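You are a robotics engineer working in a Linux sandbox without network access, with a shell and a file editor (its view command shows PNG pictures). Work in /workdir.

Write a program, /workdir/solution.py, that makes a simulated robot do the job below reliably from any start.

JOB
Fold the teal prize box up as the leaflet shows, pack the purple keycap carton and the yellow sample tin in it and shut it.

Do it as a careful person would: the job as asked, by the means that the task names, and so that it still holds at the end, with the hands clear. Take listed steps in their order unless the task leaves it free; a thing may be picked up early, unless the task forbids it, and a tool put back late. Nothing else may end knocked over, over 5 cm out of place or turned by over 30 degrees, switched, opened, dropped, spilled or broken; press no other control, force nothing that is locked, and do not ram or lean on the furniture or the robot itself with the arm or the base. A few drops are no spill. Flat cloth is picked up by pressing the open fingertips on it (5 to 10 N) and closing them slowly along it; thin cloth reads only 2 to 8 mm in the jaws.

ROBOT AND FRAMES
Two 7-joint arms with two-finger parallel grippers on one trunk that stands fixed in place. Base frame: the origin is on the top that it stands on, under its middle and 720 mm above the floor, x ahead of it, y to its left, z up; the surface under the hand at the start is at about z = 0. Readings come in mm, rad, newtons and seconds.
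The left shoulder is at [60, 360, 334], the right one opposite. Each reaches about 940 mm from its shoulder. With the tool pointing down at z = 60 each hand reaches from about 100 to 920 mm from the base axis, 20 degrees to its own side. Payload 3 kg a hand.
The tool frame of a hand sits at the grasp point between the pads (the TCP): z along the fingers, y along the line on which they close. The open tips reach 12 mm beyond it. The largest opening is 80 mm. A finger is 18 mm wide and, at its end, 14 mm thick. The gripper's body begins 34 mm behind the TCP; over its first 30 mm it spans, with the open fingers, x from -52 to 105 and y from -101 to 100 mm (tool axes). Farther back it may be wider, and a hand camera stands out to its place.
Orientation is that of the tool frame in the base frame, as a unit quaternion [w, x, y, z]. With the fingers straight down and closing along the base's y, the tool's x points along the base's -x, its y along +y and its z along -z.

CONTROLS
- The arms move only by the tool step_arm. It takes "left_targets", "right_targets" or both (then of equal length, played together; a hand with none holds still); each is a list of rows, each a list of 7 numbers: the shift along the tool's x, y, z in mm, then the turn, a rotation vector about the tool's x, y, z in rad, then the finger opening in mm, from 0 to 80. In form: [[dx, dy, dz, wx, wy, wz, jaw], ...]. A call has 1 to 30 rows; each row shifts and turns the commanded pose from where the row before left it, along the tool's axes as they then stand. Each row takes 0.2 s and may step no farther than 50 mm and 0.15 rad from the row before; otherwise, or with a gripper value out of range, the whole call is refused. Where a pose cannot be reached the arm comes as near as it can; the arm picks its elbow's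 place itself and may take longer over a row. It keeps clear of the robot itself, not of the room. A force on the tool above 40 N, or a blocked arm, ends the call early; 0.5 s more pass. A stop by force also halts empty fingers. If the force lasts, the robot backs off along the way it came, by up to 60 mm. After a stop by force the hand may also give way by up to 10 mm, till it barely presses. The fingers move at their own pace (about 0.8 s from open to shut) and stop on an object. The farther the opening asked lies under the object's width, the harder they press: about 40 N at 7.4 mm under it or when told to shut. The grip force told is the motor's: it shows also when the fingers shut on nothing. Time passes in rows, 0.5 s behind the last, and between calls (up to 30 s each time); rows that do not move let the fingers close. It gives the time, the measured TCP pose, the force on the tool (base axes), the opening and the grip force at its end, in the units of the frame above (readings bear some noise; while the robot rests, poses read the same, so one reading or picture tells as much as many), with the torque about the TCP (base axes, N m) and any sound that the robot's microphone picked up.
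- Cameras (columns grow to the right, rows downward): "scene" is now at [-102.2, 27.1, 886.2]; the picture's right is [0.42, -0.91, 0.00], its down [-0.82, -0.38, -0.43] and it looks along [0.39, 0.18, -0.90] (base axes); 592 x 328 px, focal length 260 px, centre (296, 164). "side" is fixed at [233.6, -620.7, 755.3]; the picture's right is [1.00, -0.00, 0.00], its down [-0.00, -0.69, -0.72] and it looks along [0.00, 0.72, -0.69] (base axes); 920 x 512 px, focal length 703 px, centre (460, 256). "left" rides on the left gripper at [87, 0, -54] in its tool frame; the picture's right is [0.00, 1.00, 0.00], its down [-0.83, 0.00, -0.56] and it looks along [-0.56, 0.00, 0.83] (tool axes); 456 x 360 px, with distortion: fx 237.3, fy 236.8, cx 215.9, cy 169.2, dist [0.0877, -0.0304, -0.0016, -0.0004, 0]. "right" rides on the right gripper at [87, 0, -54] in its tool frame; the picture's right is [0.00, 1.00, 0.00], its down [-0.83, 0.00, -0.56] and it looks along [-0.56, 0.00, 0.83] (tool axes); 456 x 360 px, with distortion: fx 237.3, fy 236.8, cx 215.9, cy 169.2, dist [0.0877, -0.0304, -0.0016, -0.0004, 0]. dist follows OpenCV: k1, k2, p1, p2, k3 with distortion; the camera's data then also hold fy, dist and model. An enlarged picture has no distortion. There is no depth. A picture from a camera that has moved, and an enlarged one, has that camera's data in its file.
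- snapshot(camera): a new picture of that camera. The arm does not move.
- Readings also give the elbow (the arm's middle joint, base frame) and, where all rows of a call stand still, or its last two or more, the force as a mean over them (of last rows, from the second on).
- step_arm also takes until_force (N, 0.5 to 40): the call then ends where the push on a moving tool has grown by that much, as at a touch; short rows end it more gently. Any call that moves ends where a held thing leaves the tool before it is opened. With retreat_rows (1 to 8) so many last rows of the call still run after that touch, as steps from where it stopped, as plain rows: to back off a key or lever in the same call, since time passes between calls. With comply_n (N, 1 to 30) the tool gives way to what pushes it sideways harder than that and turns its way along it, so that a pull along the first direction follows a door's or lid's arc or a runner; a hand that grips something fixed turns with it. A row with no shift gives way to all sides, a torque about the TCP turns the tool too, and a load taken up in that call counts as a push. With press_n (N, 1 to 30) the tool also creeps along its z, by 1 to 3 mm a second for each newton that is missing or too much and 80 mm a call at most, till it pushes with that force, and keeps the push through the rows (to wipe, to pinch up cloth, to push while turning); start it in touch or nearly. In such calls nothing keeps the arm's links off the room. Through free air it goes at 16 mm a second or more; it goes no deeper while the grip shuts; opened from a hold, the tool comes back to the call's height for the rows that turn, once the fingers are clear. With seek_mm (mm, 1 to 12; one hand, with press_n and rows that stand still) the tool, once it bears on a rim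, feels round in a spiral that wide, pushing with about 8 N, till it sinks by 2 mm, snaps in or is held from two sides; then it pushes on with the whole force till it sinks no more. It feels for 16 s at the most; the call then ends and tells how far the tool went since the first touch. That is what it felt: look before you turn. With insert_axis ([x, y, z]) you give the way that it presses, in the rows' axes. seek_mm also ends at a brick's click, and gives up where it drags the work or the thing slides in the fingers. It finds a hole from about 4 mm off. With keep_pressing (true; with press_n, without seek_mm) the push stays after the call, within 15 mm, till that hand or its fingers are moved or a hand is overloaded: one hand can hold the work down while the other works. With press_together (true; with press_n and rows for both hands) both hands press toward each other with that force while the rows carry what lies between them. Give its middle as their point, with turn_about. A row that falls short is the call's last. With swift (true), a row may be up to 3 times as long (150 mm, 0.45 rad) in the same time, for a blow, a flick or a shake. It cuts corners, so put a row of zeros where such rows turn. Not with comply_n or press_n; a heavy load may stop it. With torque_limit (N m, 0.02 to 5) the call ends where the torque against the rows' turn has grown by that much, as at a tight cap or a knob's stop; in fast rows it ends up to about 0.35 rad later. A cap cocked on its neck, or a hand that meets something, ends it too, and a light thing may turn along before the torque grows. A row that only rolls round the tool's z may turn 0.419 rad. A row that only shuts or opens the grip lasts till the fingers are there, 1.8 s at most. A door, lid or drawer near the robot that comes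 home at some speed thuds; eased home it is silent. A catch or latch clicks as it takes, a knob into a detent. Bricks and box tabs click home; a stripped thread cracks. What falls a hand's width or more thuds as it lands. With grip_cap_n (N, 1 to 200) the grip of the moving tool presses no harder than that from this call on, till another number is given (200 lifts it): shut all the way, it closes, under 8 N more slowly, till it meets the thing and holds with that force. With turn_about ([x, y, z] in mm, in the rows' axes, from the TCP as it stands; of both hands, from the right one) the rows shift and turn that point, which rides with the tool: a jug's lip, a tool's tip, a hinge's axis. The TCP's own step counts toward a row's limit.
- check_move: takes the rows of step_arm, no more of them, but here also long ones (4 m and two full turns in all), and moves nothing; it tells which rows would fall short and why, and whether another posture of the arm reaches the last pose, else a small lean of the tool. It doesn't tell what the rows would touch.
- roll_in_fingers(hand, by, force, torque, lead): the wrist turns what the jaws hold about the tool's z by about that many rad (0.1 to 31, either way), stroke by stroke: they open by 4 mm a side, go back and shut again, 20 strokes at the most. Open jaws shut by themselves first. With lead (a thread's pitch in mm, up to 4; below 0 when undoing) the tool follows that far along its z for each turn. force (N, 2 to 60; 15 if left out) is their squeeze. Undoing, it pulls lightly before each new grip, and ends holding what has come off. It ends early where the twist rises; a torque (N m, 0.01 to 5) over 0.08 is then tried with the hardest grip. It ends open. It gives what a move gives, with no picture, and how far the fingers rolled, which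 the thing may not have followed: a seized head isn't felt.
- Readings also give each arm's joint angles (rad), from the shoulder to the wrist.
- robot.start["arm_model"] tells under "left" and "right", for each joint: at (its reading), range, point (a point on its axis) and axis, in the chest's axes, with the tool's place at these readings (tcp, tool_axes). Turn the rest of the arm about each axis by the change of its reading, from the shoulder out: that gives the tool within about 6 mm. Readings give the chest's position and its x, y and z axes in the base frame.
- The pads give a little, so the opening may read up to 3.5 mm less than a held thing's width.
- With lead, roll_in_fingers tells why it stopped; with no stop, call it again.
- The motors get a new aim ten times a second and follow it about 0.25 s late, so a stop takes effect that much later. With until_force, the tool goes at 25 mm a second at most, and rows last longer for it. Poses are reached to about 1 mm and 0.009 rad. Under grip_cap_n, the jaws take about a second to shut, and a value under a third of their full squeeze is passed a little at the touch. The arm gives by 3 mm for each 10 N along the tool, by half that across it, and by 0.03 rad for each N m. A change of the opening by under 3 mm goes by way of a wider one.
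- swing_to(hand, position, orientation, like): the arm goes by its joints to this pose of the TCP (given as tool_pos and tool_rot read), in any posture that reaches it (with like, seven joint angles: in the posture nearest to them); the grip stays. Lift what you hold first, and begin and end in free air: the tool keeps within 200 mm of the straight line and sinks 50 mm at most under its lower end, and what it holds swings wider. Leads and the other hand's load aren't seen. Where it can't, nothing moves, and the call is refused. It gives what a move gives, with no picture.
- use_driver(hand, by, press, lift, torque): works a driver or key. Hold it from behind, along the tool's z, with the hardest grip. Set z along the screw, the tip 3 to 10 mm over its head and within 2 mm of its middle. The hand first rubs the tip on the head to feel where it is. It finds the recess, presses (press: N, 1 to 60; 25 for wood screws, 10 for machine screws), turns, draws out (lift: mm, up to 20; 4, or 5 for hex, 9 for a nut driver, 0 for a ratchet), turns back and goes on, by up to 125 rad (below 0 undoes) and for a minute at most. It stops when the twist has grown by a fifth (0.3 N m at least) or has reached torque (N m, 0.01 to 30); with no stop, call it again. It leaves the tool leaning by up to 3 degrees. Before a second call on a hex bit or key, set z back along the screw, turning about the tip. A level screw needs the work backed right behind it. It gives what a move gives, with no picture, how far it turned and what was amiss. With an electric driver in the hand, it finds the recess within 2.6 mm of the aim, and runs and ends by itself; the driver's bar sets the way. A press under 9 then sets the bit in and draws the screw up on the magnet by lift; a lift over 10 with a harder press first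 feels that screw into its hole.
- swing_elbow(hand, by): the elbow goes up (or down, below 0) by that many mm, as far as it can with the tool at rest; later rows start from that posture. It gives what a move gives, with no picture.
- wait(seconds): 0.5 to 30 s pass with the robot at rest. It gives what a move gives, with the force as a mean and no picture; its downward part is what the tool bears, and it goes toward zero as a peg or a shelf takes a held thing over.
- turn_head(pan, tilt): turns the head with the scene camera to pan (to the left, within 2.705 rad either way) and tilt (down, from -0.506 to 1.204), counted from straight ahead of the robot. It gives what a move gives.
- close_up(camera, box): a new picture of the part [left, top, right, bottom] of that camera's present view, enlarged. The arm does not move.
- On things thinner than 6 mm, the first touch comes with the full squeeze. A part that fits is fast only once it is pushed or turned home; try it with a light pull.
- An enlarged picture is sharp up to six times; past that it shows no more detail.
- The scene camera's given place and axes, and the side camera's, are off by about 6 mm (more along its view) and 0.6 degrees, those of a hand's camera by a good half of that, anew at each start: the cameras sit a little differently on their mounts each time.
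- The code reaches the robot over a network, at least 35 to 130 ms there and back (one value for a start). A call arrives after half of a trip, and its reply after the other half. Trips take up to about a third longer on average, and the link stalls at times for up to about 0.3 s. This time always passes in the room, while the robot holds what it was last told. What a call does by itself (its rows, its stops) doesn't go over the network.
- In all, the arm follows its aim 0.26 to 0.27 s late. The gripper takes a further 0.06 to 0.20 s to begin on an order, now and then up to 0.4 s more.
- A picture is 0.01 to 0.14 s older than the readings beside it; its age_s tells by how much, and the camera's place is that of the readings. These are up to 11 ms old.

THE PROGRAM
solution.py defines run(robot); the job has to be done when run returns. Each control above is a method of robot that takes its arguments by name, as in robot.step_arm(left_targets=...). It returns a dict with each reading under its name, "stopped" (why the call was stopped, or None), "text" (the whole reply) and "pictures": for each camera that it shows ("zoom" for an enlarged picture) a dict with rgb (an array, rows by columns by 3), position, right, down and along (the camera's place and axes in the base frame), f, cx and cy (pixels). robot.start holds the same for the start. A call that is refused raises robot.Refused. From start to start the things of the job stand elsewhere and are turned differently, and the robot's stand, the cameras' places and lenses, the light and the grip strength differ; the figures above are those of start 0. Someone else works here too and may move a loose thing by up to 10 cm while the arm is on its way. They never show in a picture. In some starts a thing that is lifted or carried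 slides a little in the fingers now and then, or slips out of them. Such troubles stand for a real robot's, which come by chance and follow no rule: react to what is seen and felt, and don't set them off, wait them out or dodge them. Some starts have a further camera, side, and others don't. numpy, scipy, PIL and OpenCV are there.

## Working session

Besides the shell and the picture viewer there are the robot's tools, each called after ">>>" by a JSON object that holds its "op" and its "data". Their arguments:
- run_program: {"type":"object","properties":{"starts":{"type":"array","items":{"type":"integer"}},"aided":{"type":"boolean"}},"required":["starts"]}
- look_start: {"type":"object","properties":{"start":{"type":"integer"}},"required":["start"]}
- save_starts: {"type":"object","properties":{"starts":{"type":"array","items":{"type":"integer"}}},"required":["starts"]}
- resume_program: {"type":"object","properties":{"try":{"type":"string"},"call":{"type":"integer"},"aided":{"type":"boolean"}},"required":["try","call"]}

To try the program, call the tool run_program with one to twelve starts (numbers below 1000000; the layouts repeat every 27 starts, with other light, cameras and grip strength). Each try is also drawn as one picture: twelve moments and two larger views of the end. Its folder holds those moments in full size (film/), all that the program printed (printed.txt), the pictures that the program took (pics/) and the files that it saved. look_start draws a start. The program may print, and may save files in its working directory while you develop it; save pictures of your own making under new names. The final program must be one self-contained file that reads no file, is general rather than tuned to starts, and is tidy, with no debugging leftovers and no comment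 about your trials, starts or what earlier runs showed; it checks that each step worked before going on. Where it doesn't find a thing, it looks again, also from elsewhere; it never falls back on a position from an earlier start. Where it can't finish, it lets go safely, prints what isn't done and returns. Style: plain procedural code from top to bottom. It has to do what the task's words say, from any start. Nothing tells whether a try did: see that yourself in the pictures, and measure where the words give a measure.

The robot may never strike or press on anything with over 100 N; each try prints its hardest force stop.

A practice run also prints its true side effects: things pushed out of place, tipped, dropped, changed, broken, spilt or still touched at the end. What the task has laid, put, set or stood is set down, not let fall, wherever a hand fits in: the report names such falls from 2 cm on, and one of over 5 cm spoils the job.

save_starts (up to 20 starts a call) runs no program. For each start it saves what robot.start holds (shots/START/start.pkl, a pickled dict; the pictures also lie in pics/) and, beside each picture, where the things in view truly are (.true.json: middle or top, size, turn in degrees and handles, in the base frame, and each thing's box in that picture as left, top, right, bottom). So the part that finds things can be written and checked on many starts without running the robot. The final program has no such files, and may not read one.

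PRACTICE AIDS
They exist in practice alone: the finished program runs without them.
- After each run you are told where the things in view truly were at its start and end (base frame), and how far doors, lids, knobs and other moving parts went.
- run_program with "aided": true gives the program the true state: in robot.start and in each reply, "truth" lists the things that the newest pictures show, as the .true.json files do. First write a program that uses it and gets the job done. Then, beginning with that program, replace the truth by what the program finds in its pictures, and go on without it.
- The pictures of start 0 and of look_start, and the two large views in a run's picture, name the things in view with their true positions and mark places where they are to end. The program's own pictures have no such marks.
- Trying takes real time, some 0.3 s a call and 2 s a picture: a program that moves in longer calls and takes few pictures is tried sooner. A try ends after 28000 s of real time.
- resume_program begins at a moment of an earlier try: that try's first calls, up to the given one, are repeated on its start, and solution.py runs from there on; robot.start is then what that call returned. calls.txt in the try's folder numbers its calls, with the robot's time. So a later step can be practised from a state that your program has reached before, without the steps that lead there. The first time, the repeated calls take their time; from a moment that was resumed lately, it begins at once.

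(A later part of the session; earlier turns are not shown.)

View /workdir/tmp/scenes0.png

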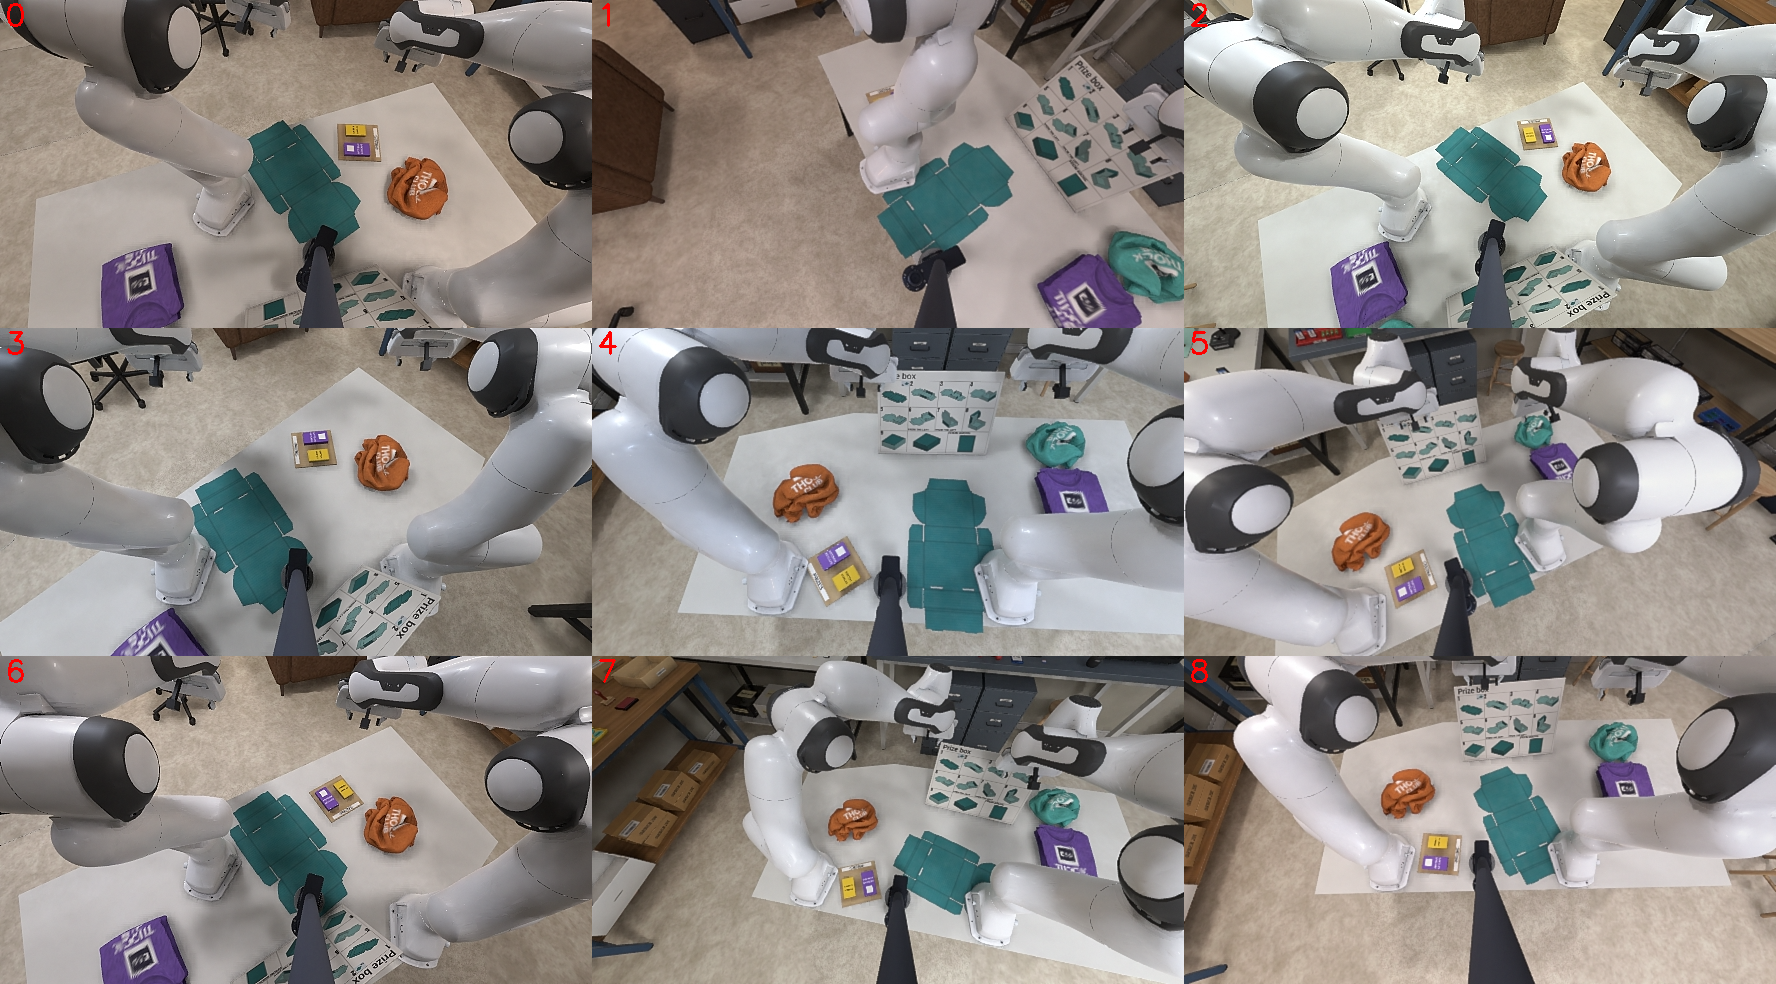

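View /workdir/tmp/scenes1.png

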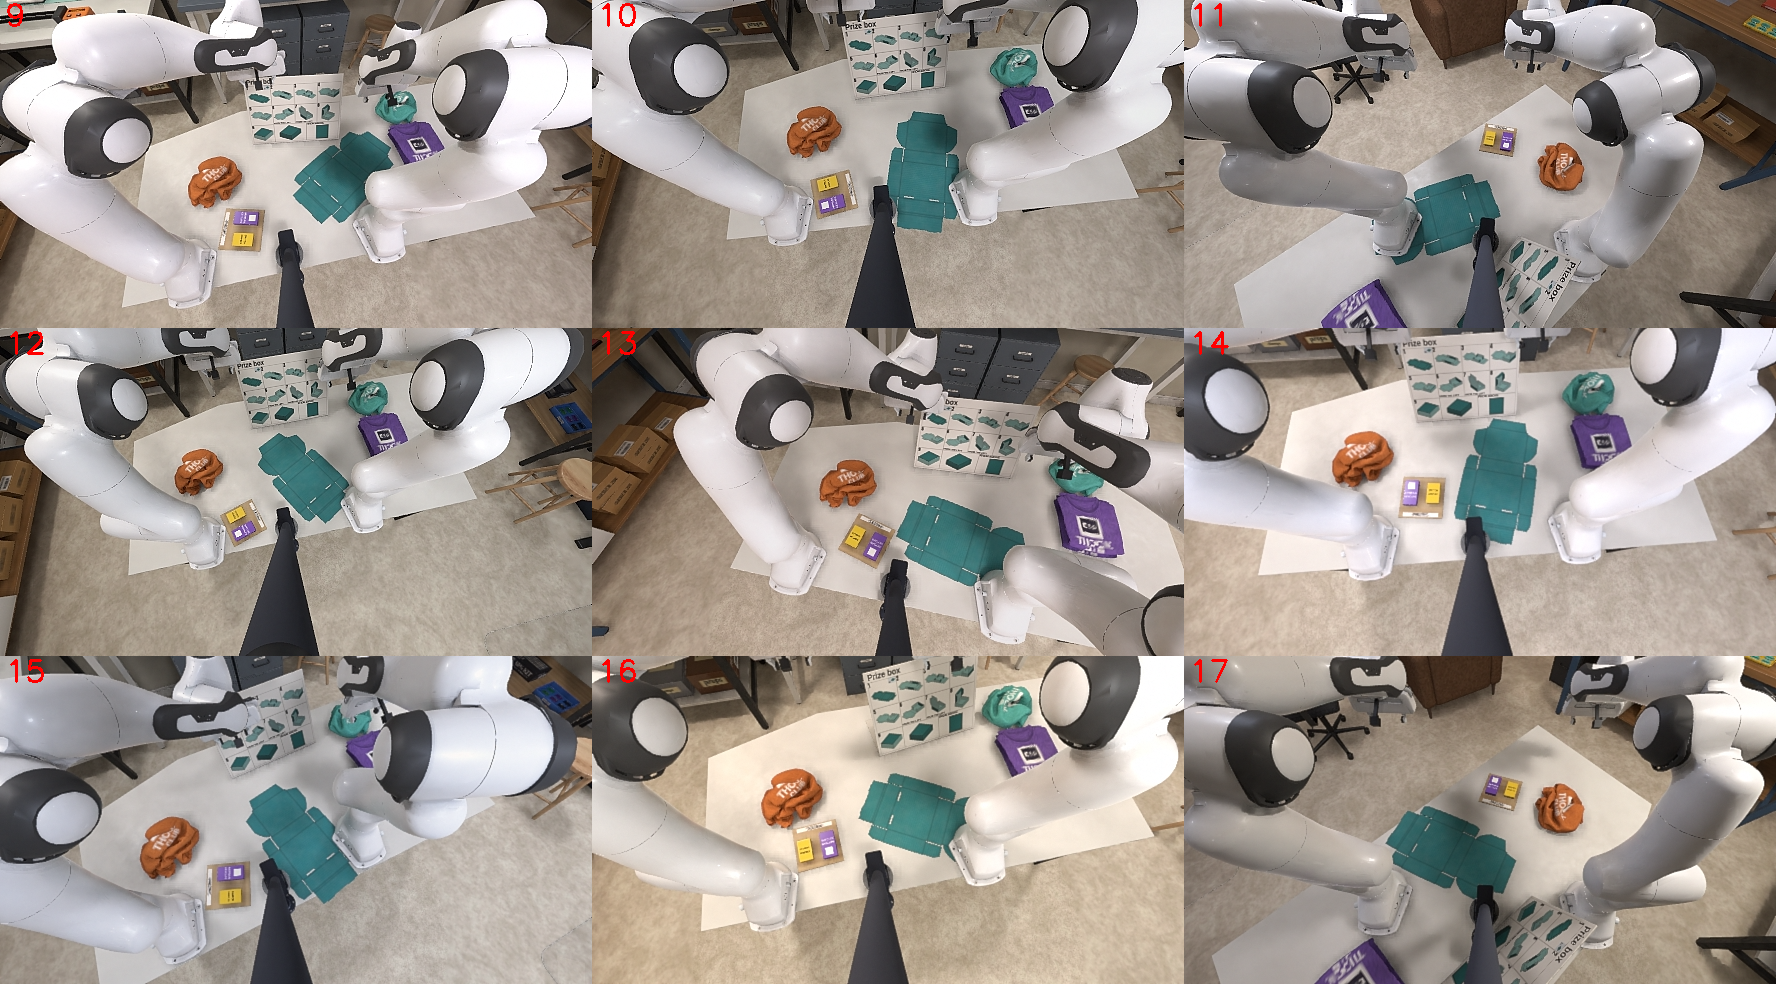

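View /workdir/tmp/scenes2.png

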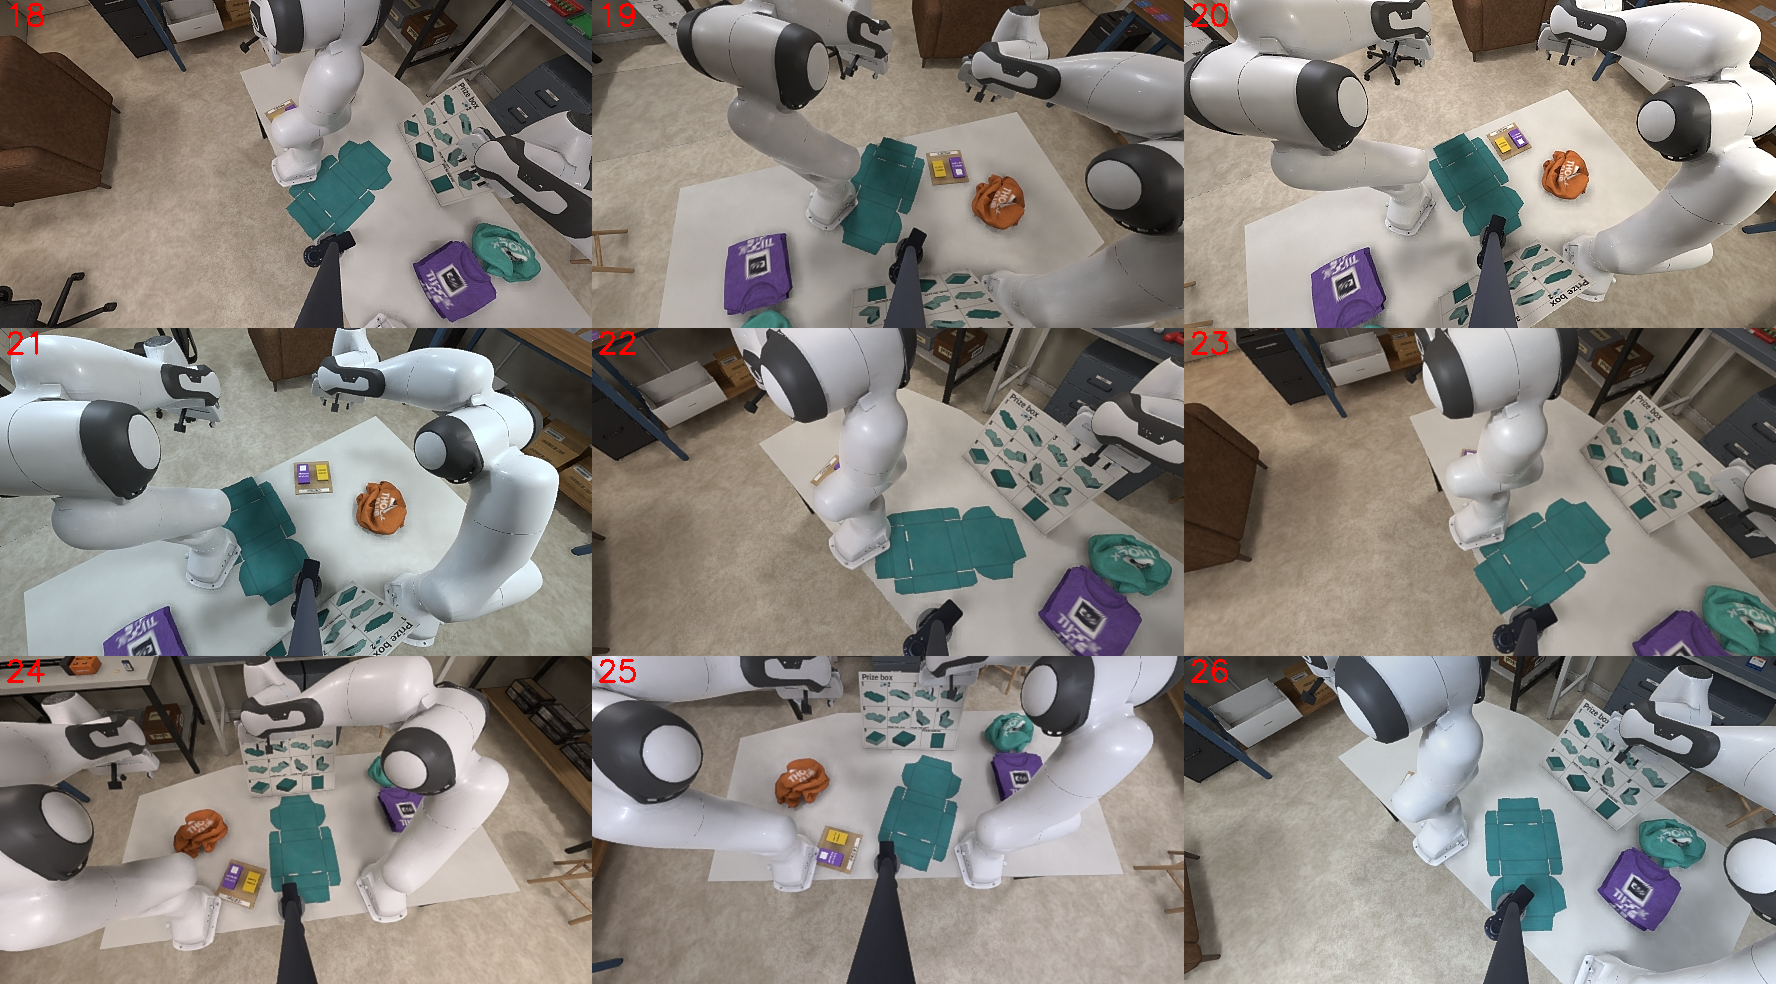

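```bash
cd /workdir; python3 -c "
import json
for s in [22,14,24]:
    th={}
    for c in ['scene','side','left','right']:
        for t in json.load(open(f'shots/{s}/pics/000_{c}.true.json'))['things']:
            if c=='scene' or t['name'] not in th: th[t['name']]=t
    for n,t in th.items(): print(s,t)
    print()
"
cat > solution.py <<'E'
import numpy as np, cv2
def run(robot):
    def cu(name, box, cam='scene'):
        r=robot.close_up(camera=cam, box=box)
        p=r['pictures']['zoom']; print(name,p['rgb'].shape,p['f'],r['t'])
    r=robot.turn_head(pan=0.2,tilt=0.8)
    print(r['text'])
    print(list(r['pictures']))
    p=r['pictures']['scene']
    L=[t for t in r['truth'] if t['name']=='leaflet'] if 'truth' in r else None
    print(L)
    print([k for k in r])
    print(dir(robot))
E
```

```text
22 {'name': 'teal prize box', 'centre': [167.0, 177.0, 2.0], 'size': [179.0, 153.0, 3.0], 'yaw': -125.0, 'tilt': 0, 'foot_top_z': [0.0, 3.0], 'box': [311, 193, 366, 249]}
22 {'name': 'purple keycap carton', 'centre': [148.0, 614.0, 16.0], 'size': [50.0, 95.0, 17.0], 'yaw': -165.0, 'tilt': 0, 'foot_top_z': [7.0, 24.0], 'box': [242, 134, 248, 143]}
22 {'name': 'teal prize box inside', 'top': [169.0, 176.0, 3.0], 'size': [152.0, 116.0], 'yaw': -125.0}
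22 {'name': 'yellow sample tin', 'centre': [69.0, 593.0, 16.0], 'size': [48.0, 78.0, 17.0], 'yaw': -165.0, 'tilt': 0, 'foot_top_z': [7.0, 24.0]}
22 {'name': 'leaflet', 'centre': [616.0, 138.0, 133.0], 'size': [420.0, 193.0, 265.0], 'yaw': -96.0, 'tilt': 0, 'foot_top_z': [0.0, 265.0], 'box': [370, 61, 536, 207]}
22 {'name': 'prizes board', 'centre': [107.0, 615.0, 4.0], 'size': [160.0, 160.0, 7.0], 'yaw': -165.0, 'tilt': 0, 'foot_top_z': [0.0, 7.0], 'box': [218, 126, 247, 158]}
22 {'name': 'teal prize box lid flap', 'centre': [408.0, 8.0, 2.0], 'handles': [[421.0, -1.0, 2.0]], 'moves': 'turns', 'axis': [-0.58, -0.82, 0.0], 'pivot': [390.0, 21.0, 2.0], 'now': -0.0, 'shut_open': [90.0, 0.0], 'box': [408, 189, 435, 233]}
22 {'name': 'teal prize box left lid wing', 'centre': [395.0, 146.0, 2.0], 'handles': [[415.0, 152.0, 2.0]], 'moves': 'turns', 'axis': [0.82, -0.58, 0.0], 'pivot': [381.0, 131.0, 2.0], 'now': 0.0, 'shut_open': [90.0, 0.0], 'box': [370, 178, 405, 192]}
22 {'name': 'orange t-shirt', 'centre': [358.0, 668.0, 28.0], 'corners': [[373.0, 546.0, 16.0], [465.0, 625.0, 19.0], [357.0, 772.0, 23.0], [241.0, 698.0, 12.0]], 'top_z': 94.0}
22 {'name': 'teal prize box lid', 'centre': [332.0, 62.0, 2.0], 'moves': 'turns', 'axis': [-0.58, -0.82, 0.0], 'pivot': [273.0, 103.0, 2.0], 'now': 0.0, 'shut_open': [90.0, 0.0], 'box': [368, 188, 423, 240]}
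22 {'name': 'teal t-shirt', 'centre': [606.0, -289.0, 28.0], 'corners': [[607.0, -393.0, 23.0], [723.0, -318.0, 12.0], [591.0, -167.0, 16.0], [499.0, -245.0, 19.0]], 'top_z': 94.0, 'box': [496, 206, 580, 268]}
22 {'name': 'teal prize box right lid wing', 'centre': [274.0, -26.0, 2.0], 'handles': [[275.0, -47.0, 2.0]], 'moves': 'turns', 'axis': [-0.82, 0.58, 0.0], 'pivot': [283.0, -8.0, 2.0], 'now': 0.0, 'shut_open': [90.0, 0.0], 'box': [383, 235, 422, 252]}
22 {'name': 'teal prize box left back ear', 'centre': [318.0, 213.0, 2.0], 'handles': [[330.0, 192.0, 2.0]], 'moves': 'turns', 'axis': [-0.58, -0.82, 0.0], 'pivot': [294.0, 231.0, 2.0], 'now': 0.0, 'shut_open': [90.0, 0.0], 'box': [350, 179, 369, 192]}

14 {'name': 'teal prize box', 'centre': [191.0, -94.0, 2.0], 'size': [179.0, 153.0, 3.0], 'yaw': -105.0, 'tilt': 0, 'foot_top_z': [0.0, 3.0], 'box': [285, 141, 339, 187]}
14 {'name': 'purple keycap carton', 'centre': [203.0, 224.0, 16.0], 'size': [50.0, 95.0, 17.0], 'yaw': -96.0, 'tilt': 0, 'foot_top_z': [7.0, 24.0], 'box': [219, 152, 236, 178]}
14 {'name': 'teal prize box inside', 'top': [193.0, -94.0, 3.0], 'size': [152.0, 116.0], 'yaw': -105.0}
14 {'name': 'yellow sample tin', 'centre': [194.0, 143.0, 16.0], 'size': [48.0, 78.0, 17.0], 'yaw': -96.0, 'tilt': 0, 'foot_top_z': [7.0, 24.0], 'box': [242, 155, 257, 176]}
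14 {'name': 'teal prize box lid flap', 'centre': [476.0, -170.0, 2.0], 'handles': [[490.0, -174.0, 2.0]], 'moves': 'turns', 'axis': [-0.26, -0.97, 0.0], 'pivot': [455.0, -164.0, 2.0], 'now': -0.0, 'shut_open': [90.0, 0.0], 'box': [305, 90, 343, 105]}
14 {'name': 'leaflet', 'centre': [615.0, 3.0, 133.0], 'size': [420.0, 193.0, 265.0], 'yaw': -89.0, 'tilt': 0, 'foot_top_z': [0.0, 265.0], 'box': [216, 4, 337, 95]}
14 {'name': 'teal prize box lid', 'centre': [386.0, -146.0, 2.0], 'moves': 'turns', 'axis': [-0.26, -0.97, 0.0], 'pivot': [316.0, -127.0, 2.0], 'now': 0.0, 'shut_open': [90.0, 0.0], 'box': [297, 98, 344, 136]}
14 {'name': 'teal prize box right lid wing', 'centre': [362.0, -248.0, 2.0], 'handles': [[369.0, -268.0, 2.0]], 'moves': 'turns', 'axis': [-0.97, 0.26, 0.0], 'pivot': [364.0, -228.0, 2.0], 'now': 0.0, 'shut_open': [90.0, 0.0], 'box': [340, 107, 354, 135]}
14 {'name': 'teal prize box left lid wing', 'centre': [416.0, -45.0, 2.0], 'handles': [[432.0, -32.0, 2.0]], 'moves': 'turns', 'axis': [0.97, -0.26, 0.0], 'pivot': [408.0, -64.0, 2.0], 'now': 0.0, 'shut_open': [90.0, 0.0], 'box': [289, 100, 303, 127]}
14 {'name': 'orange t-shirt', 'centre': [358.0, 419.0, 28.0], 'corners': [[372.0, 296.0, 16.0], [465.0, 375.0, 19.0], [357.0, 523.0, 23.0], [241.0, 448.0, 12.0]], 'top_z': 94.0, 'box': [148, 103, 210, 160]}
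14 {'name': 'teal t-shirt', 'centre': [606.0, -539.0, 28.0], 'corners': [[607.0, -643.0, 23.0], [723.0, -568.0, 12.0], [592.0, -416.0, 16.0], [499.0, -495.0, 19.0]], 'top_z': 94.0, 'box': [378, 44, 431, 87]}
14 {'name': 'teal prize box back wall', 'centre': [291.0, -121.0, 2.0], 'moves': 'turns', 'axis': [-0.26, -0.97, 0.0], 'pivot': [265.0, -114.0, 2.0], 'now': 0.0, 'shut_open': [90.0, 0.0], 'box': [294, 129, 341, 149]}
14 {'name': 'teal prize box right back ear', 'centre': [260.0, -233.0, 2.0], 'handles': [[283.0, -234.0, 2.0]], 'moves': 'turns', 'axis': [-0.26, -0.97, 0.0], 'pivot': [232.0, -226.0, 2.0], 'now': 0.0, 'shut_open': [90.0, 0.0], 'box': [340, 136, 353, 152]}
14 {'name': 'folded purple t-shirt', 'centre': [371.0, -531.0, 31.0], 'size': [215.0, 244.0, 21.0], 'yaw': -89.0, 'tilt': 0, 'foot_top_z': [21.0, 41.0], 'box': [388, 85, 448, 138]}

24 {'name': 'teal prize box', 'centre': [197.0, -72.0, 2.0], 'size': [179.0, 153.0, 3.0], 'yaw': -91.0, 'tilt': 0, 'foot_top_z': [0.0, 3.0], 'box': [281, 182, 327, 221]}
24 {'name': 'purple keycap carton', 'centre': [146.0, 222.0, 16.0], 'size': [50.0, 95.0, 17.0], 'yaw': -114.0, 'tilt': 0, 'foot_top_z': [7.0, 24.0], 'box': [221, 207, 243, 234]}
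24 {'name': 'teal prize box inside', 'top': [198.0, -72.0, 3.0], 'size': [152.0, 116.0], 'yaw': -91.0}
24 {'name': 'yellow sample tin', 'centre': [114.0, 147.0, 16.0], 'size': [48.0, 78.0, 17.0], 'yaw': -114.0, 'tilt': 0, 'foot_top_z': [7.0, 24.0], 'box': [242, 215, 260, 238]}
24 {'name': 'leaflet', 'centre': [620.0, -65.0, 133.0], 'size': [420.0, 193.0, 265.0], 'yaw': -90.0, 'tilt': 0, 'foot_top_z': [0.0, 265.0], 'box': [238, 70, 336, 142]}
24 {'name': 'orange t-shirt', 'centre': [358.0, 368.0, 28.0], 'corners': [[373.0, 246.0, 16.0], [465.0, 325.0, 19.0], [357.0, 472.0, 23.0], [241.0, 398.0, 12.0]], 'top_z': 94.0, 'box': [173, 153, 228, 203]}
24 {'name': 'teal prize box lid flap', 'centre': [491.0, -77.0, 2.0], 'handles': [[506.0, -78.0, 2.0]], 'moves': 'turns', 'axis': [-0.02, -1.0, 0.0], 'pivot': [469.0, -77.0, 2.0], 'now': -0.0, 'shut_open': [90.0, 0.0], 'box': [280, 138, 313, 148]}
24 {'name': 'teal prize box left lid wing', 'centre': [403.0, 30.0, 2.0], 'handles': [[416.0, 46.0, 2.0]], 'moves': 'turns', 'axis': [1.0, -0.02, 0.0], 'pivot': [400.0, 10.0, 2.0], 'now': 0.0, 'shut_open': [90.0, 0.0], 'box': [270, 150, 281, 174]}
24 {'name': 'teal prize box lid', 'centre': [398.0, -75.0, 2.0], 'moves': 'turns', 'axis': [-0.02, -1.0, 0.0], 'pivot': [326.0, -74.0, 2.0], 'now': 0.0, 'shut_open': [90.0, 0.0], 'box': [279, 145, 318, 175]}
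24 {'name': 'teal prize box left back ear', 'centre': [301.0, 42.0, 2.0], 'handles': [[324.0, 31.0, 2.0]], 'moves': 'turns', 'axis': [-0.02, -1.0, 0.0], 'pivot': [272.0, 44.0, 2.0], 'now': 0.0, 'shut_open': [90.0, 0.0], 'box': [269, 175, 280, 188]}
24 {'name': 'teal prize box right lid wing', 'centre': [399.0, -181.0, 2.0], 'handles': [[411.0, -198.0, 2.0]], 'moves': 'turns', 'axis': [-1.0, 0.02, 0.0], 'pivot': [396.0, -160.0, 2.0], 'now': 0.0, 'shut_open': [90.0, 0.0], 'box': [314, 147, 326, 171]}
24 {'name': 'teal prize box back wall', 'centre': [300.0, -74.0, 2.0], 'moves': 'turns', 'axis': [-0.02, -1.0, 0.0], 'pivot': [273.0, -73.0, 2.0], 'now': 0.0, 'shut_open': [90.0, 0.0], 'box': [280, 172, 321, 186]}
24 {'name': 'teal prize box right back ear', 'centre': [297.0, -189.0, 2.0], 'handles': [[320.0, -186.0, 2.0]], 'moves': 'turns', 'axis': [-0.02, -1.0, 0.0], 'pivot': [268.0, -190.0, 2.0], 'now': 0.0, 'shut_open': [90.0, 0.0], 'box': [320, 170, 332, 183]}
```

>>> {"op": "run_program", "data": {"starts": [22], "aided": true}}

```text
start 22: the program crashed; ended at 2 s after 1 calls; force stops 0; side effects: none; picture: runs/003_start22/film.png
truly, at the start (base frame, mm): teal prize box middle [167.0, 177.0, 2.0], turned -125.0 degrees; purple keycap carton middle [148.0, 614.0, 16.0], turned -165.0 degrees; teal prize box inside top [169.0, 176.0, 3.0], turned -125.0 degrees; yellow sample tin middle [69.0, 593.0, 16.0], turned -165.0 degrees; leaflet middle [616.0, 138.0, 133.0], turned -96.0 degrees; prizes board middle [107.0, 615.0, 4.0], turned -165.0 degrees; teal prize box lid flap middle [408.0, 8.0, 2.0], turned to -0.0 degrees (shut 90.0, open 0.0); teal prize box left lid wing middle [395.0, 146.0, 2.0], turned to 0.0 degrees (shut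 90.0, open 0.0); orange t-shirt middle [358.0, 668.0, 28.0]; teal prize box lid middle [332.0, 62.0, 2.0], turned to 0.0 degrees (shut 90.0, open 0.0); teal t-shirt middle [606.0, -289.0, 28.0]; teal prize box right lid wing middle [274.0, -26.0, 2.0], turned to 0.0 degrees (shut 90.0, open 0.0); teal prize box left back ear middle [318.0, 213.0, 2.0], turned to 0.0 degrees (shut 90.0, open 0.0)
truly, at the end (base frame, mm): teal prize box middle [167.0, 177.0, 2.0], turned -125.0 degrees; purple keycap carton middle [148.0, 614.0, 16.0], turned -165.0 degrees; teal prize box inside top [169.0, 176.0, 3.0], turned -125.0 degrees; yellow sample tin middle [69.0, 593.0, 16.0], turned -165.0 degrees; leaflet middle [616.0, 138.0, 133.0], turned -96.0 degrees; prizes board middle [107.0, 615.0, 4.0], turned -165.0 degrees; teal prize box lid flap middle [408.0, 8.0, 2.0], turned to -0.0 degrees (shut 90.0, open 0.0); teal prize box left lid wing middle [395.0, 146.0, 2.0], turned to 0.0 degrees (shut 90.0, open 0.0); orange t-shirt middle [358.0, 668.0, 28.0]; teal prize box lid middle [332.0, 62.0, 2.0], turned to 0.0 degrees (shut 90.0, open 0.0); teal t-shirt middle [606.0, -289.0, 28.0]; teal prize box right lid wing middle [274.0, -26.0, 2.0], turned to 0.0 degrees (shut 90.0, open 0.0); teal prize box left back ear middle [318.0, 213.0, 2.0], turned to 0.0 degrees (shut 90.0, open 0.0)
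truly, parts that move: teal prize box lid flap turns from 90 (shut) to 0 (open) degrees: -0 at the start, -0 to -0 on the way, -0 at the end; teal prize box left lid wing turns from 90 (shut) to 0 (open) degrees: 0 at the start, 0 to 0 on the way, 0 at the end; teal prize box lid turns from 90 (shut) to 0 (open) degrees: 0 at the start, 0 to 0 on the way, 0 at the end; teal prize box right lid wing turns from 90 (shut) to 0 (open) degrees: 0 at the start, 0 to 0 on the way, 0 at the end; teal prize box left back ear turns from 90 (shut) to 0 (open) degrees: 0 at the start, 0 to 0 on the way, 0 at the end
t: 1.5
left_tool_pos: [68.7, 779.7, 266.0]
left_tool_rot: [0.0, 0.0, 1.0, 0.0]
left_contact_force: [0.4, -0.3, -0.2]
left_wrist_torque: [-0.02, -0.03, -0.02]
left_opening: 80.2
left_grip_force: 0.0
left_joint angles: [-1.56, -0.297, 0.009, 2.576, 0.003, 0.862, -1.553]
left_elbow: [60.3, 347.3, 661.5]
right_tool_pos: [603.4, 19.2, 285.3]
right_tool_rot: [0.0, 0.0, 1.0, 0.0]
right_contact_force: [0.5, -0.3, -0.5]
right_wrist_torque: [0.01, 0.02, -0.03]
right_opening: 79.8
right_grip_force: 0.1
right_joint angles: [0.534, 0.387, 0.087, 1.662, -0.037, 1.094, 0.632]
right_elbow: [220.8, -254.3, 593.2]
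chest position: [0.1, -0.1, 333.8]
chest axes: [[1.0, 0.0, 0.0], [0.0, 1.0, 0.0], [0.0, 0.0, 1.0]]
head pan, tilt: [0.202, 0.799]
[]
Traceback (most recent call last):
  File "solution.py", line 9, in run
    p=r['pictures']['scene']
      ~~~~~~~~~~~~~^^^^^^^^^
KeyError: 'scene'
```

```bash
cd /workdir; cat > solution.py <<'E'
import numpy as np, cv2
def run(robot):
    def proj(p,X):
        d=np.array(X)-p['position']; z=d@p['along']
        return p['cx']+p['f']*(d@p['right'])/z, p['cy']+p['f']*(d@p['down'])/z
    r=robot.turn_head(pan=0.15,tilt=0.8)
    r=robot.step_arm(right_targets=[[0,-40,0,0,0,0,80]]*8)
    print(list(r['pictures']))
    r=robot.snapshot(camera='scene')
    p=r['pictures']['scene']
    u,v=proj(p,[616,138,133])
    print(u,v)
    r=robot.close_up(camera='scene', box=[u-75,v-55,u+75,v+55])
    print(r['pictures']['zoom']['rgb'].shape, r['t'])
    for i in range(3):
        for j in range(2):
            r=robot.close_up(camera='scene', box=[u-66+i*42,v-45+j*42,u-66+i*42+50,v-45+j*42+48])
    print(r['pictures']['zoom']['rgb'].shape, r['t'], {k:v for k,v in r['pictures']['zoom'].items() if k!='rgb'})
E
```

```text
(no output)
```

>>> {"op": "run_program", "data": {"starts": [22]}}

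```text
start 22: the program crashed; ended at 5 s after 4 calls; force stops 0; side effects: none; picture: runs/004_start22/film.png
truly, at the start (base frame, mm): teal prize box middle [167.0, 177.0, 2.0], turned -125.0 degrees; purple keycap carton middle [148.0, 614.0, 16.0], turned -165.0 degrees; teal prize box inside top [169.0, 176.0, 3.0], turned -125.0 degrees; yellow sample tin middle [69.0, 593.0, 16.0], turned -165.0 degrees; leaflet middle [616.0, 138.0, 133.0], turned -96.0 degrees; prizes board middle [107.0, 615.0, 4.0], turned -165.0 degrees; teal prize box lid flap middle [408.0, 8.0, 2.0], turned to -0.0 degrees (shut 90.0, open 0.0); teal prize box left lid wing middle [395.0, 146.0, 2.0], turned to 0.0 degrees (shut 90.0, open 0.0); orange t-shirt middle [358.0, 668.0, 28.0]; teal prize box lid middle [332.0, 62.0, 2.0], turned to 0.0 degrees (shut 90.0, open 0.0); teal t-shirt middle [606.0, -289.0, 28.0]; teal prize box right lid wing middle [274.0, -26.0, 2.0], turned to 0.0 degrees (shut 90.0, open 0.0); teal prize box left back ear middle [318.0, 213.0, 2.0], turned to 0.0 degrees (shut 90.0, open 0.0)
truly, at the end (base frame, mm): teal prize box middle [167.0, 177.0, 2.0], turned -125.0 degrees; purple keycap carton middle [148.0, 614.0, 16.0], turned -165.0 degrees; teal prize box inside top [169.0, 176.0, 3.0], turned -125.0 degrees; yellow sample tin middle [69.0, 593.0, 16.0], turned -165.0 degrees; teal t-shirt middle [606.0, -289.0, 28.0]; prizes board middle [107.0, 615.0, 4.0], turned -165.0 degrees; folded purple t-shirt middle [370.0, -281.0, 31.0], turned -89.0 degrees; folded purple t-shirt middle [364.0, -276.0, 10.0], turned -91.0 degrees; orange t-shirt middle [358.0, 668.0, 28.0]
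truly, parts that move: teal prize box lid flap turns from 90 (shut) to 0 (open) degrees: -0 at the start, -0 to -0 on the way, -0 at the end; teal prize box left lid wing turns from 90 (shut) to 0 (open) degrees: 0 at the start, 0 to 0 on the way, 0 at the end; teal prize box lid turns from 90 (shut) to 0 (open) degrees: 0 at the start, 0 to 0 on the way, 0 at the end; teal prize box right lid wing turns from 90 (shut) to 0 (open) degrees: 0 at the start, 0 to 0 on the way, 0 at the end; teal prize box left back ear turns from 90 (shut) to 0 (open) degrees: 0 at the start, 0 to 0 on the way, 0 at the end
[]
290.56079485138815 173.63534694552325
Traceback (most recent call last):
  File "solution.py", line 14, in run
    print(r['pictures']['zoom']['rgb'].shape, r['t'])
                                              ~^^^^^
KeyError: 't'
```

```bash
cd /workdir; ls runs/004_start22 runs/004_start22/pics; cat runs/004_start22/calls.txt; sed -i "s/, r\['t'\]//" solution.py
```

```text
runs/004_start22:
calls.txt
film
film.png
pics
printed.txt
solution.py

runs/004_start22/pics:
000_left.json
000_left.png
000_right.json
000_right.png
000_scene.json
000_scene.png
000_side.json
000_side.png
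003_scene.json
003_scene.png
004_zoom.json
004_zoom.png
1 1.6 s turn_head
2 4.6 s step_arm
3 4.6 s snapshot
4 4.7 s close_up
```

>>> {"op": "run_program", "data": {"starts": [22]}}

```text
start 22: the program ran to its end; ended at 5 s after 10 calls; force stops 0; side effects: none; picture: runs/005_start22/film.png
truly, at the start (base frame, mm): teal prize box middle [167.0, 177.0, 2.0], turned -125.0 degrees; purple keycap carton middle [148.0, 614.0, 16.0], turned -165.0 degrees; teal prize box inside top [169.0, 176.0, 3.0], turned -125.0 degrees; yellow sample tin middle [69.0, 593.0, 16.0], turned -165.0 degrees; leaflet middle [616.0, 138.0, 133.0], turned -96.0 degrees; prizes board middle [107.0, 615.0, 4.0], turned -165.0 degrees; teal prize box lid flap middle [408.0, 8.0, 2.0], turned to -0.0 degrees (shut 90.0, open 0.0); teal prize box left lid wing middle [395.0, 146.0, 2.0], turned to 0.0 degrees (shut 90.0, open 0.0); orange t-shirt middle [358.0, 668.0, 28.0]; teal prize box lid middle [332.0, 62.0, 2.0], turned to 0.0 degrees (shut 90.0, open 0.0); teal t-shirt middle [606.0, -289.0, 28.0]; teal prize box right lid wing middle [274.0, -26.0, 2.0], turned to 0.0 degrees (shut 90.0, open 0.0); teal prize box left back ear middle [318.0, 213.0, 2.0], turned to 0.0 degrees (shut 90.0, open 0.0)
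truly, at the end (base frame, mm): teal prize box middle [167.0, 177.0, 2.0], turned -125.0 degrees; purple keycap carton middle [148.0, 614.0, 16.0], turned -165.0 degrees; teal prize box inside top [169.0, 176.0, 3.0], turned -125.0 degrees; yellow sample tin middle [69.0, 593.0, 16.0], turned -165.0 degrees; teal t-shirt middle [606.0, -289.0, 28.0]; prizes board middle [107.0, 615.0, 4.0], turned -165.0 degrees; folded purple t-shirt middle [370.0, -281.0, 31.0], turned -89.0 degrees; folded purple t-shirt middle [364.0, -276.0, 10.0], turned -91.0 degrees; orange t-shirt middle [358.0, 668.0, 28.0]
truly, parts that move: teal prize box lid flap turns from 90 (shut) to 0 (open) degrees: -0 at the start, -0 to -0 on the way, -0 at the end; teal prize box left lid wing turns from 90 (shut) to 0 (open) degrees: 0 at the start, 0 to 0 on the way, 0 at the end; teal prize box lid turns from 90 (shut) to 0 (open) degrees: 0 at the start, 0 to 0 on the way, 0 at the end; teal prize box right lid wing turns from 90 (shut) to 0 (open) degrees: 0 at the start, 0 to 0 on the way, 0 at the end; teal prize box left back ear turns from 90 (shut) to 0 (open) degrees: 0 at the start, 0 to 0 on the way, 0 at the end
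[]
291.18660594172906 173.26638081759245
(328, 592, 3)
(328, 592, 3) {'position': array([-76.2,  12.8, 910.6]), 'right': array([ 0.1511, -0.9885,  0.    ]), 'down': array([-0.7094, -0.1084, -0.6964]), 'along': array([ 0.6884,  0.1052, -0.7177]), 'f': 1798.1, 'cx': 35.0, 'cy': -43.1, 'age_s': 0.052}
```

```bash
cd /workdir; ls runs/005_start22/pics; python3 -c "
import cv2,numpy as np
I=[cv2.imread(f'runs/005_start22/pics/{k:03d}_zoom.png') for k in range(5,11)]
cv2.imwrite('tmp/a.png',np.vstack([np.hstack(I[0::2]),np.hstack(I[1::2])]))"
```

```text
000_left.json
000_left.png
000_right.json
000_right.png
000_scene.json
000_scene.png
000_side.json
000_side.png
003_scene.json
003_scene.png
004_zoom.json
004_zoom.png
005_zoom.json
005_zoom.png
006_zoom.json
006_zoom.png
007_zoom.json
007_zoom.png
008_zoom.json
008_zoom.png
009_zoom.json
009_zoom.png
010_zoom.json
010_zoom.png
```

View /workdir/tmp/a.png

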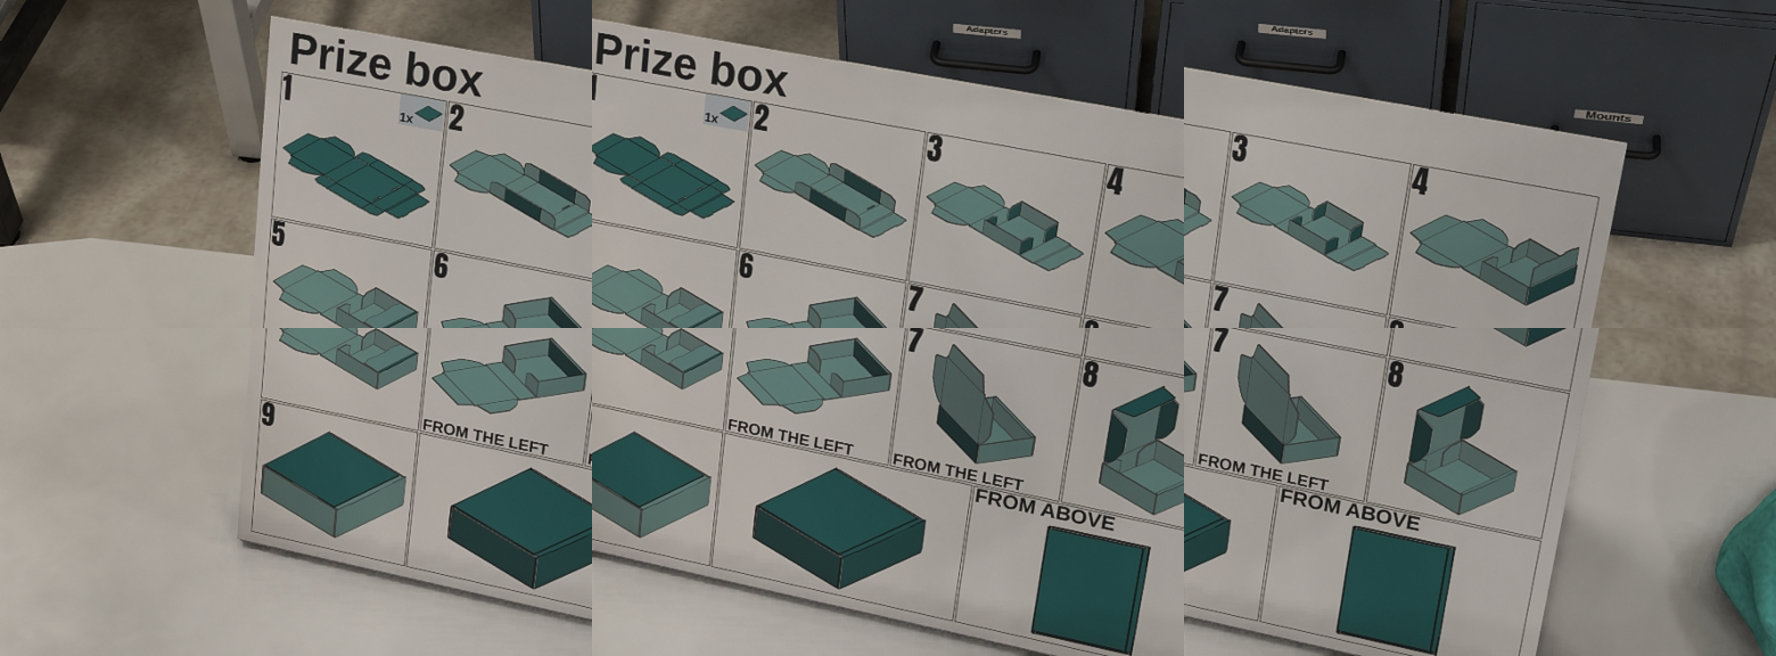

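```bash
cd /workdir; cat > geo.py <<'E'
import json, numpy as np, collections
acc=collections.defaultdict(lambda: collections.defaultdict(list))
for s in range(27):
    th={}
    for c in ['scene','side','left','right']:
        for t in json.load(open(f'shots/{s}/pics/000_{c}.true.json'))['things']: th[t['name']]=t
    b=th['teal prize box']; c=np.array(b['centre']); a=np.radians(b['yaw'])
    for n,t in th.items():
        if 'axis' in t and 'front wall' in n or 'axis' in t and 'lid flap' in n:
            d=np.array(t['pivot'])-c; d=d*(1 if 'flap' in n else -1); a=np.arctan2(d[1],d[0])-np.pi/2
    R=np.array([[np.cos(a),np.sin(a),0],[-np.sin(a),np.cos(a),0],[0,0,1]])
    c[2]=0
    for n,t in th.items():
        if n.startswith('teal prize'):
            for k in ['centre','pivot','top']:
                if k in t: acc[n][k].append(R@(np.array(t[k])-c))
            if 'handles' in t: acc[n]['h'].append(R@(np.array(t['handles'][0])-c))
            if 'axis' in t: acc[n]['axis'].append(R@np.array(t['axis']))
for n,d in acc.items():
    print(n[15:].ljust(16),len(list(d.values())[0]),{k:np.round(np.mean(v,0),1).tolist() for k,v in d.items()})
E
python3 geo.py; pip list 2>/dev/null | head -40; which gcc g++ cc
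```

```text
                 27 {'centre': [0.0, 0.0, 2.0]}
inside           27 {'top': [0.0, 1.8, 3.0]}
inner wall       10 {'centre': [0.3, -162.3, 2.0], 'pivot': [0.0, -136.3, 2.0], 'h': [0.2, -180.7, 2.0], 'axis': [-1.0, -0.0, 0.0]}
wall top         10 {'centre': [-0.0, -133.0, 2.0], 'pivot': [0.2, -129.5, 2.0], 'axis': [-1.0, -0.0, 0.0]}
left front ear   12 {'centre': [-115.9, -102.5, 2.0], 'pivot': [-116.7, -73.0, 2.0], 'h': [-105.4, -125.0, 2.0], 'axis': [-1.0, -0.0, 0.0]}
front wall       9 {'centre': [0.2, -103.1, 2.0], 'pivot': [-0.0, -76.5, 2.0], 'axis': [-1.0, -0.0, 0.0]}
left side        11 {'centre': [-116.1, 0.2, 2.0], 'pivot': [-89.5, 0.2, 2.0], 'axis': [-0.0, 1.0, 0.0]}
left back ear    12 {'centre': [-115.9, 102.9, 2.0], 'pivot': [-116.7, 73.4, 2.0], 'h': [-105.4, 125.5, 2.0], 'axis': [1.0, -0.0, 0.0]}
right front ear  7 {'centre': [116.2, -102.4, 2.0], 'pivot': [116.9, -73.0, 2.0], 'h': [112.0, -124.9, 2.0], 'axis': [-1.0, -0.0, 0.0]}
lid flap         15 {'centre': [-0.1, 294.6, 2.0], 'pivot': [0.0, 272.7, 2.0], 'h': [0.0, 309.8, 2.0], 'axis': [1.0, -0.0, 0.0]}
right lid wing   14 {'centre': [105.2, 204.6, 2.0], 'pivot': [84.9, 201.3, 2.0], 'h': [122.1, 217.2, 2.0], 'axis': [-0.0, -1.0, 0.0]}
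lid              14 {'centre': [-0.1, 201.3, 2.0], 'pivot': [-0.1, 129.6, 2.0], 'axis': [1.0, -0.0, 0.0]}
right side       6 {'centre': [116.6, 0.3, 2.0], 'pivot': [89.7, 0.4, 2.0], 'axis': [0.0, -1.0, 0.0]}
back wall        9 {'centre': [0.1, 103.4, 2.0], 'pivot': [0.0, 76.8, 2.0], 'axis': [1.0, 0.0, 0.0]}
left lid wing    12 {'centre': [-105.5, 204.5, 2.0], 'pivot': [-85.2, 201.6, 2.0], 'h': [-122.0, 217.3, 2.0], 'axis': [0.0, 1.0, 0.0]}
right back ear   8 {'centre': [116.1, 102.5, 2.0], 'pivot': [116.9, 73.3, 2.0], 'h': [111.9, 125.4, 2.0], 'axis': [1.0, -0.0, 0.0]}which: no gcc in (/usr/local/sbin:/usr/local/bin:/usr/sbin:/usr/bin:/sbin:/bin)
which: no g++ in (/usr/local/sbin:/usr/local/bin:/usr/sbin:/usr/bin:/sbin:/bin)
which: no cc in (/usr/local/sbin:/usr/local/bin:/usr/sbin:/usr/bin:/sbin:/bin)
```

```bash
cd /workdir; cat > lib0.py <<'E'
import numpy as np, cv2, json
from scipy.spatial.transform import Rotation as Rot
np.set_printoptions(precision=1, suppress=True, linewidth=200)
S={}
LOG=open('log.txt','w')
def log(*a):
    print(*a,file=LOG,flush=True)
def A(*a): return np.array(a,float)
def unit(v):
    v=np.array(v,float); return v/np.linalg.norm(v)
def quatR(q): return Rot.from_quat([q[1],q[2],q[3],q[0]]).as_matrix()
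def rot(axis,deg): return Rot.from_rotvec(unit(axis)*np.radians(deg)).as_matrix()
def frame(z,x):
    z=unit(z); x=unit(np.array(x,float)-z*(z@np.array(x,float))); return np.column_stack([x,np.cross(z,x),z])
def note(r):
    if 'left_tool_pos' in r: S['r']=r
    if r.get('truth'): S['truth']={t['name'].replace('teal prize box','').strip():t for t in r['truth']}
    return r
def init(robot):
    S['robot']=robot; note(robot.start)
    S['cmd']={h:meas(h) for h in ('left','right')}
    S['jaw']={h:min(80,max(0,round(robot.start[h+'_opening']))) for h in ('left','right')}
def meas(h):
    r=S['r']; return np.array(r[h+'_tool_pos'],float),quatR(r[h+'_tool_rot'])
def force(h): return np.array(S['r'][h+'_contact_force'],float)
def rows_for(h,way,step,turn):
    p,R=S['cmd'][h]; jaw=S['jaw'][h]; out=[]
    for w in way:
        p2=p if w[0] is None else np.array(w[0],float); R2=R if w[1] is None else w[1]
        j2=jaw if len(w)<3 or w[2] is None else w[2]
        rv=Rot.from_matrix(R.T@R2).as_rotvec()
        n=int(max(1,np.ceil(np.linalg.norm(p2-p)/step-1e-6),np.ceil(np.linalg.norm(rv)/turn-1e-6)))
        for k in range(1,n+1):
            out.append((p+(p2-p)*k/n,R@Rot.from_rotvec(rv*k/n).as_matrix(),j2))
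        p,R,jaw=p2,R2,j2
    return out
def rel(p,R,seq):
    rows=[]
    for p2,R2,j in seq:
        rows.append([*map(float,R.T@(p2-p)),*map(float,Rot.from_matrix(R.T@R2).as_rotvec()),float(j)]); p,R=p2,R2
    return rows
def go(step=40,turn=0.13,left=None,right=None,**kw):
    seqs={h:rows_for(h,w,step,turn) for h,w in (('left',left),('right',right)) if w}
    n=max(len(s) for s in seqs.values())
    for h in seqs: seqs[h]+= [seqs[h][-1]]*(n-len(seqs[h]))
    for i in range(0,n,30):
        a={h+'_targets':rel(*S['cmd'][h],s[i:i+30]) for h,s in seqs.items()}
        r=note(S['robot'].step_arm(**a,**kw))
        for h,s in seqs.items():
            e=s[i:i+30][-1]; S['cmd'][h]=(e[0],e[1]); S['jaw'][h]=e[2]
            m=meas(h)
            log(f"t{r['t']:.1f} {h} cmd",e[0],'err',m[0]-e[0],'%.3f'%Rot.from_matrix(e[1].T@m[1]).magnitude(),'F',force(h),'jaw',r[h+'_opening'],r[h+'_grip_force'],'STOP '+str(r['stopped']) if r['stopped'] else '', [l for l in r['text'].split('\n') if 'sound' in l or 'heard' in l] or '')
            if r['stopped'] or kw.get('press_n') or kw.get('comply_n'): S['cmd'][h]=m
        if r['stopped']: break
    return r
def mv(h,p=None,R=None,jaw=None,**kw): return go(**{h:[(p,R,jaw)]},**kw)
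def snap(cam):
    r=note(S['robot'].snapshot(camera=cam)); return r['pictures'][cam]
def zoom(cam,box):
    r=note(S['robot'].close_up(camera=cam,box=[float(b) for b in box])); return r['pictures']['zoom']
def proj(p,X):
    d=np.array(X,float)-p['position']; z=d@p['along']
    return p['cx']+p['f']*(d@p['right'])/z, p['cy']+p['f']*(d@p['down'])/z
def truebox():
    b=S['truth']['']; return A(b['centre'][0],b['centre'][1],0), rot([0,0,1],b['yaw'])
E
cat > exp.py <<'E'
def run(robot):
    init(robot)
    c,B=truebox()
    h='left'
    R=frame([-0.56,0,-0.83],[-1,0,0])
    mv(h,[420,-60,380])
    mv('right',[500,-450,350])
    mv(h,[340,-75,380],R)
    log(S['r']['text'])
    snap(h)
    for b in [(130,40,330,200),(130,170,330,330)]: zoom(h,b)
    mv(h,[250,-75,180],R)
    snap(h)
    for b in [(0,0,228,180),(228,0,456,180),(0,130,228,310),(228,130,456,310)]: zoom(h,b)
    snap('scene'); snap('side')
    log(S['r']['text'])
E
cat > mk.sh <<'E'
#!/bin/sh
cat lib0.py $@ > solution.py
E
chmod +x mk.sh
python3 - <<'E'
s=open('/workdir/exp.py').read()
s=s.replace("""    mv(h,[420,-60,380])
    mv('right',[500,-450,350])
""","""    mv('right',[500,-450,350])
    mv(h,[420,-60,380])
""")
open('/workdir/exp.py','w').write(s)
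E
./mk.sh exp.py
```

```text
(no output)
```

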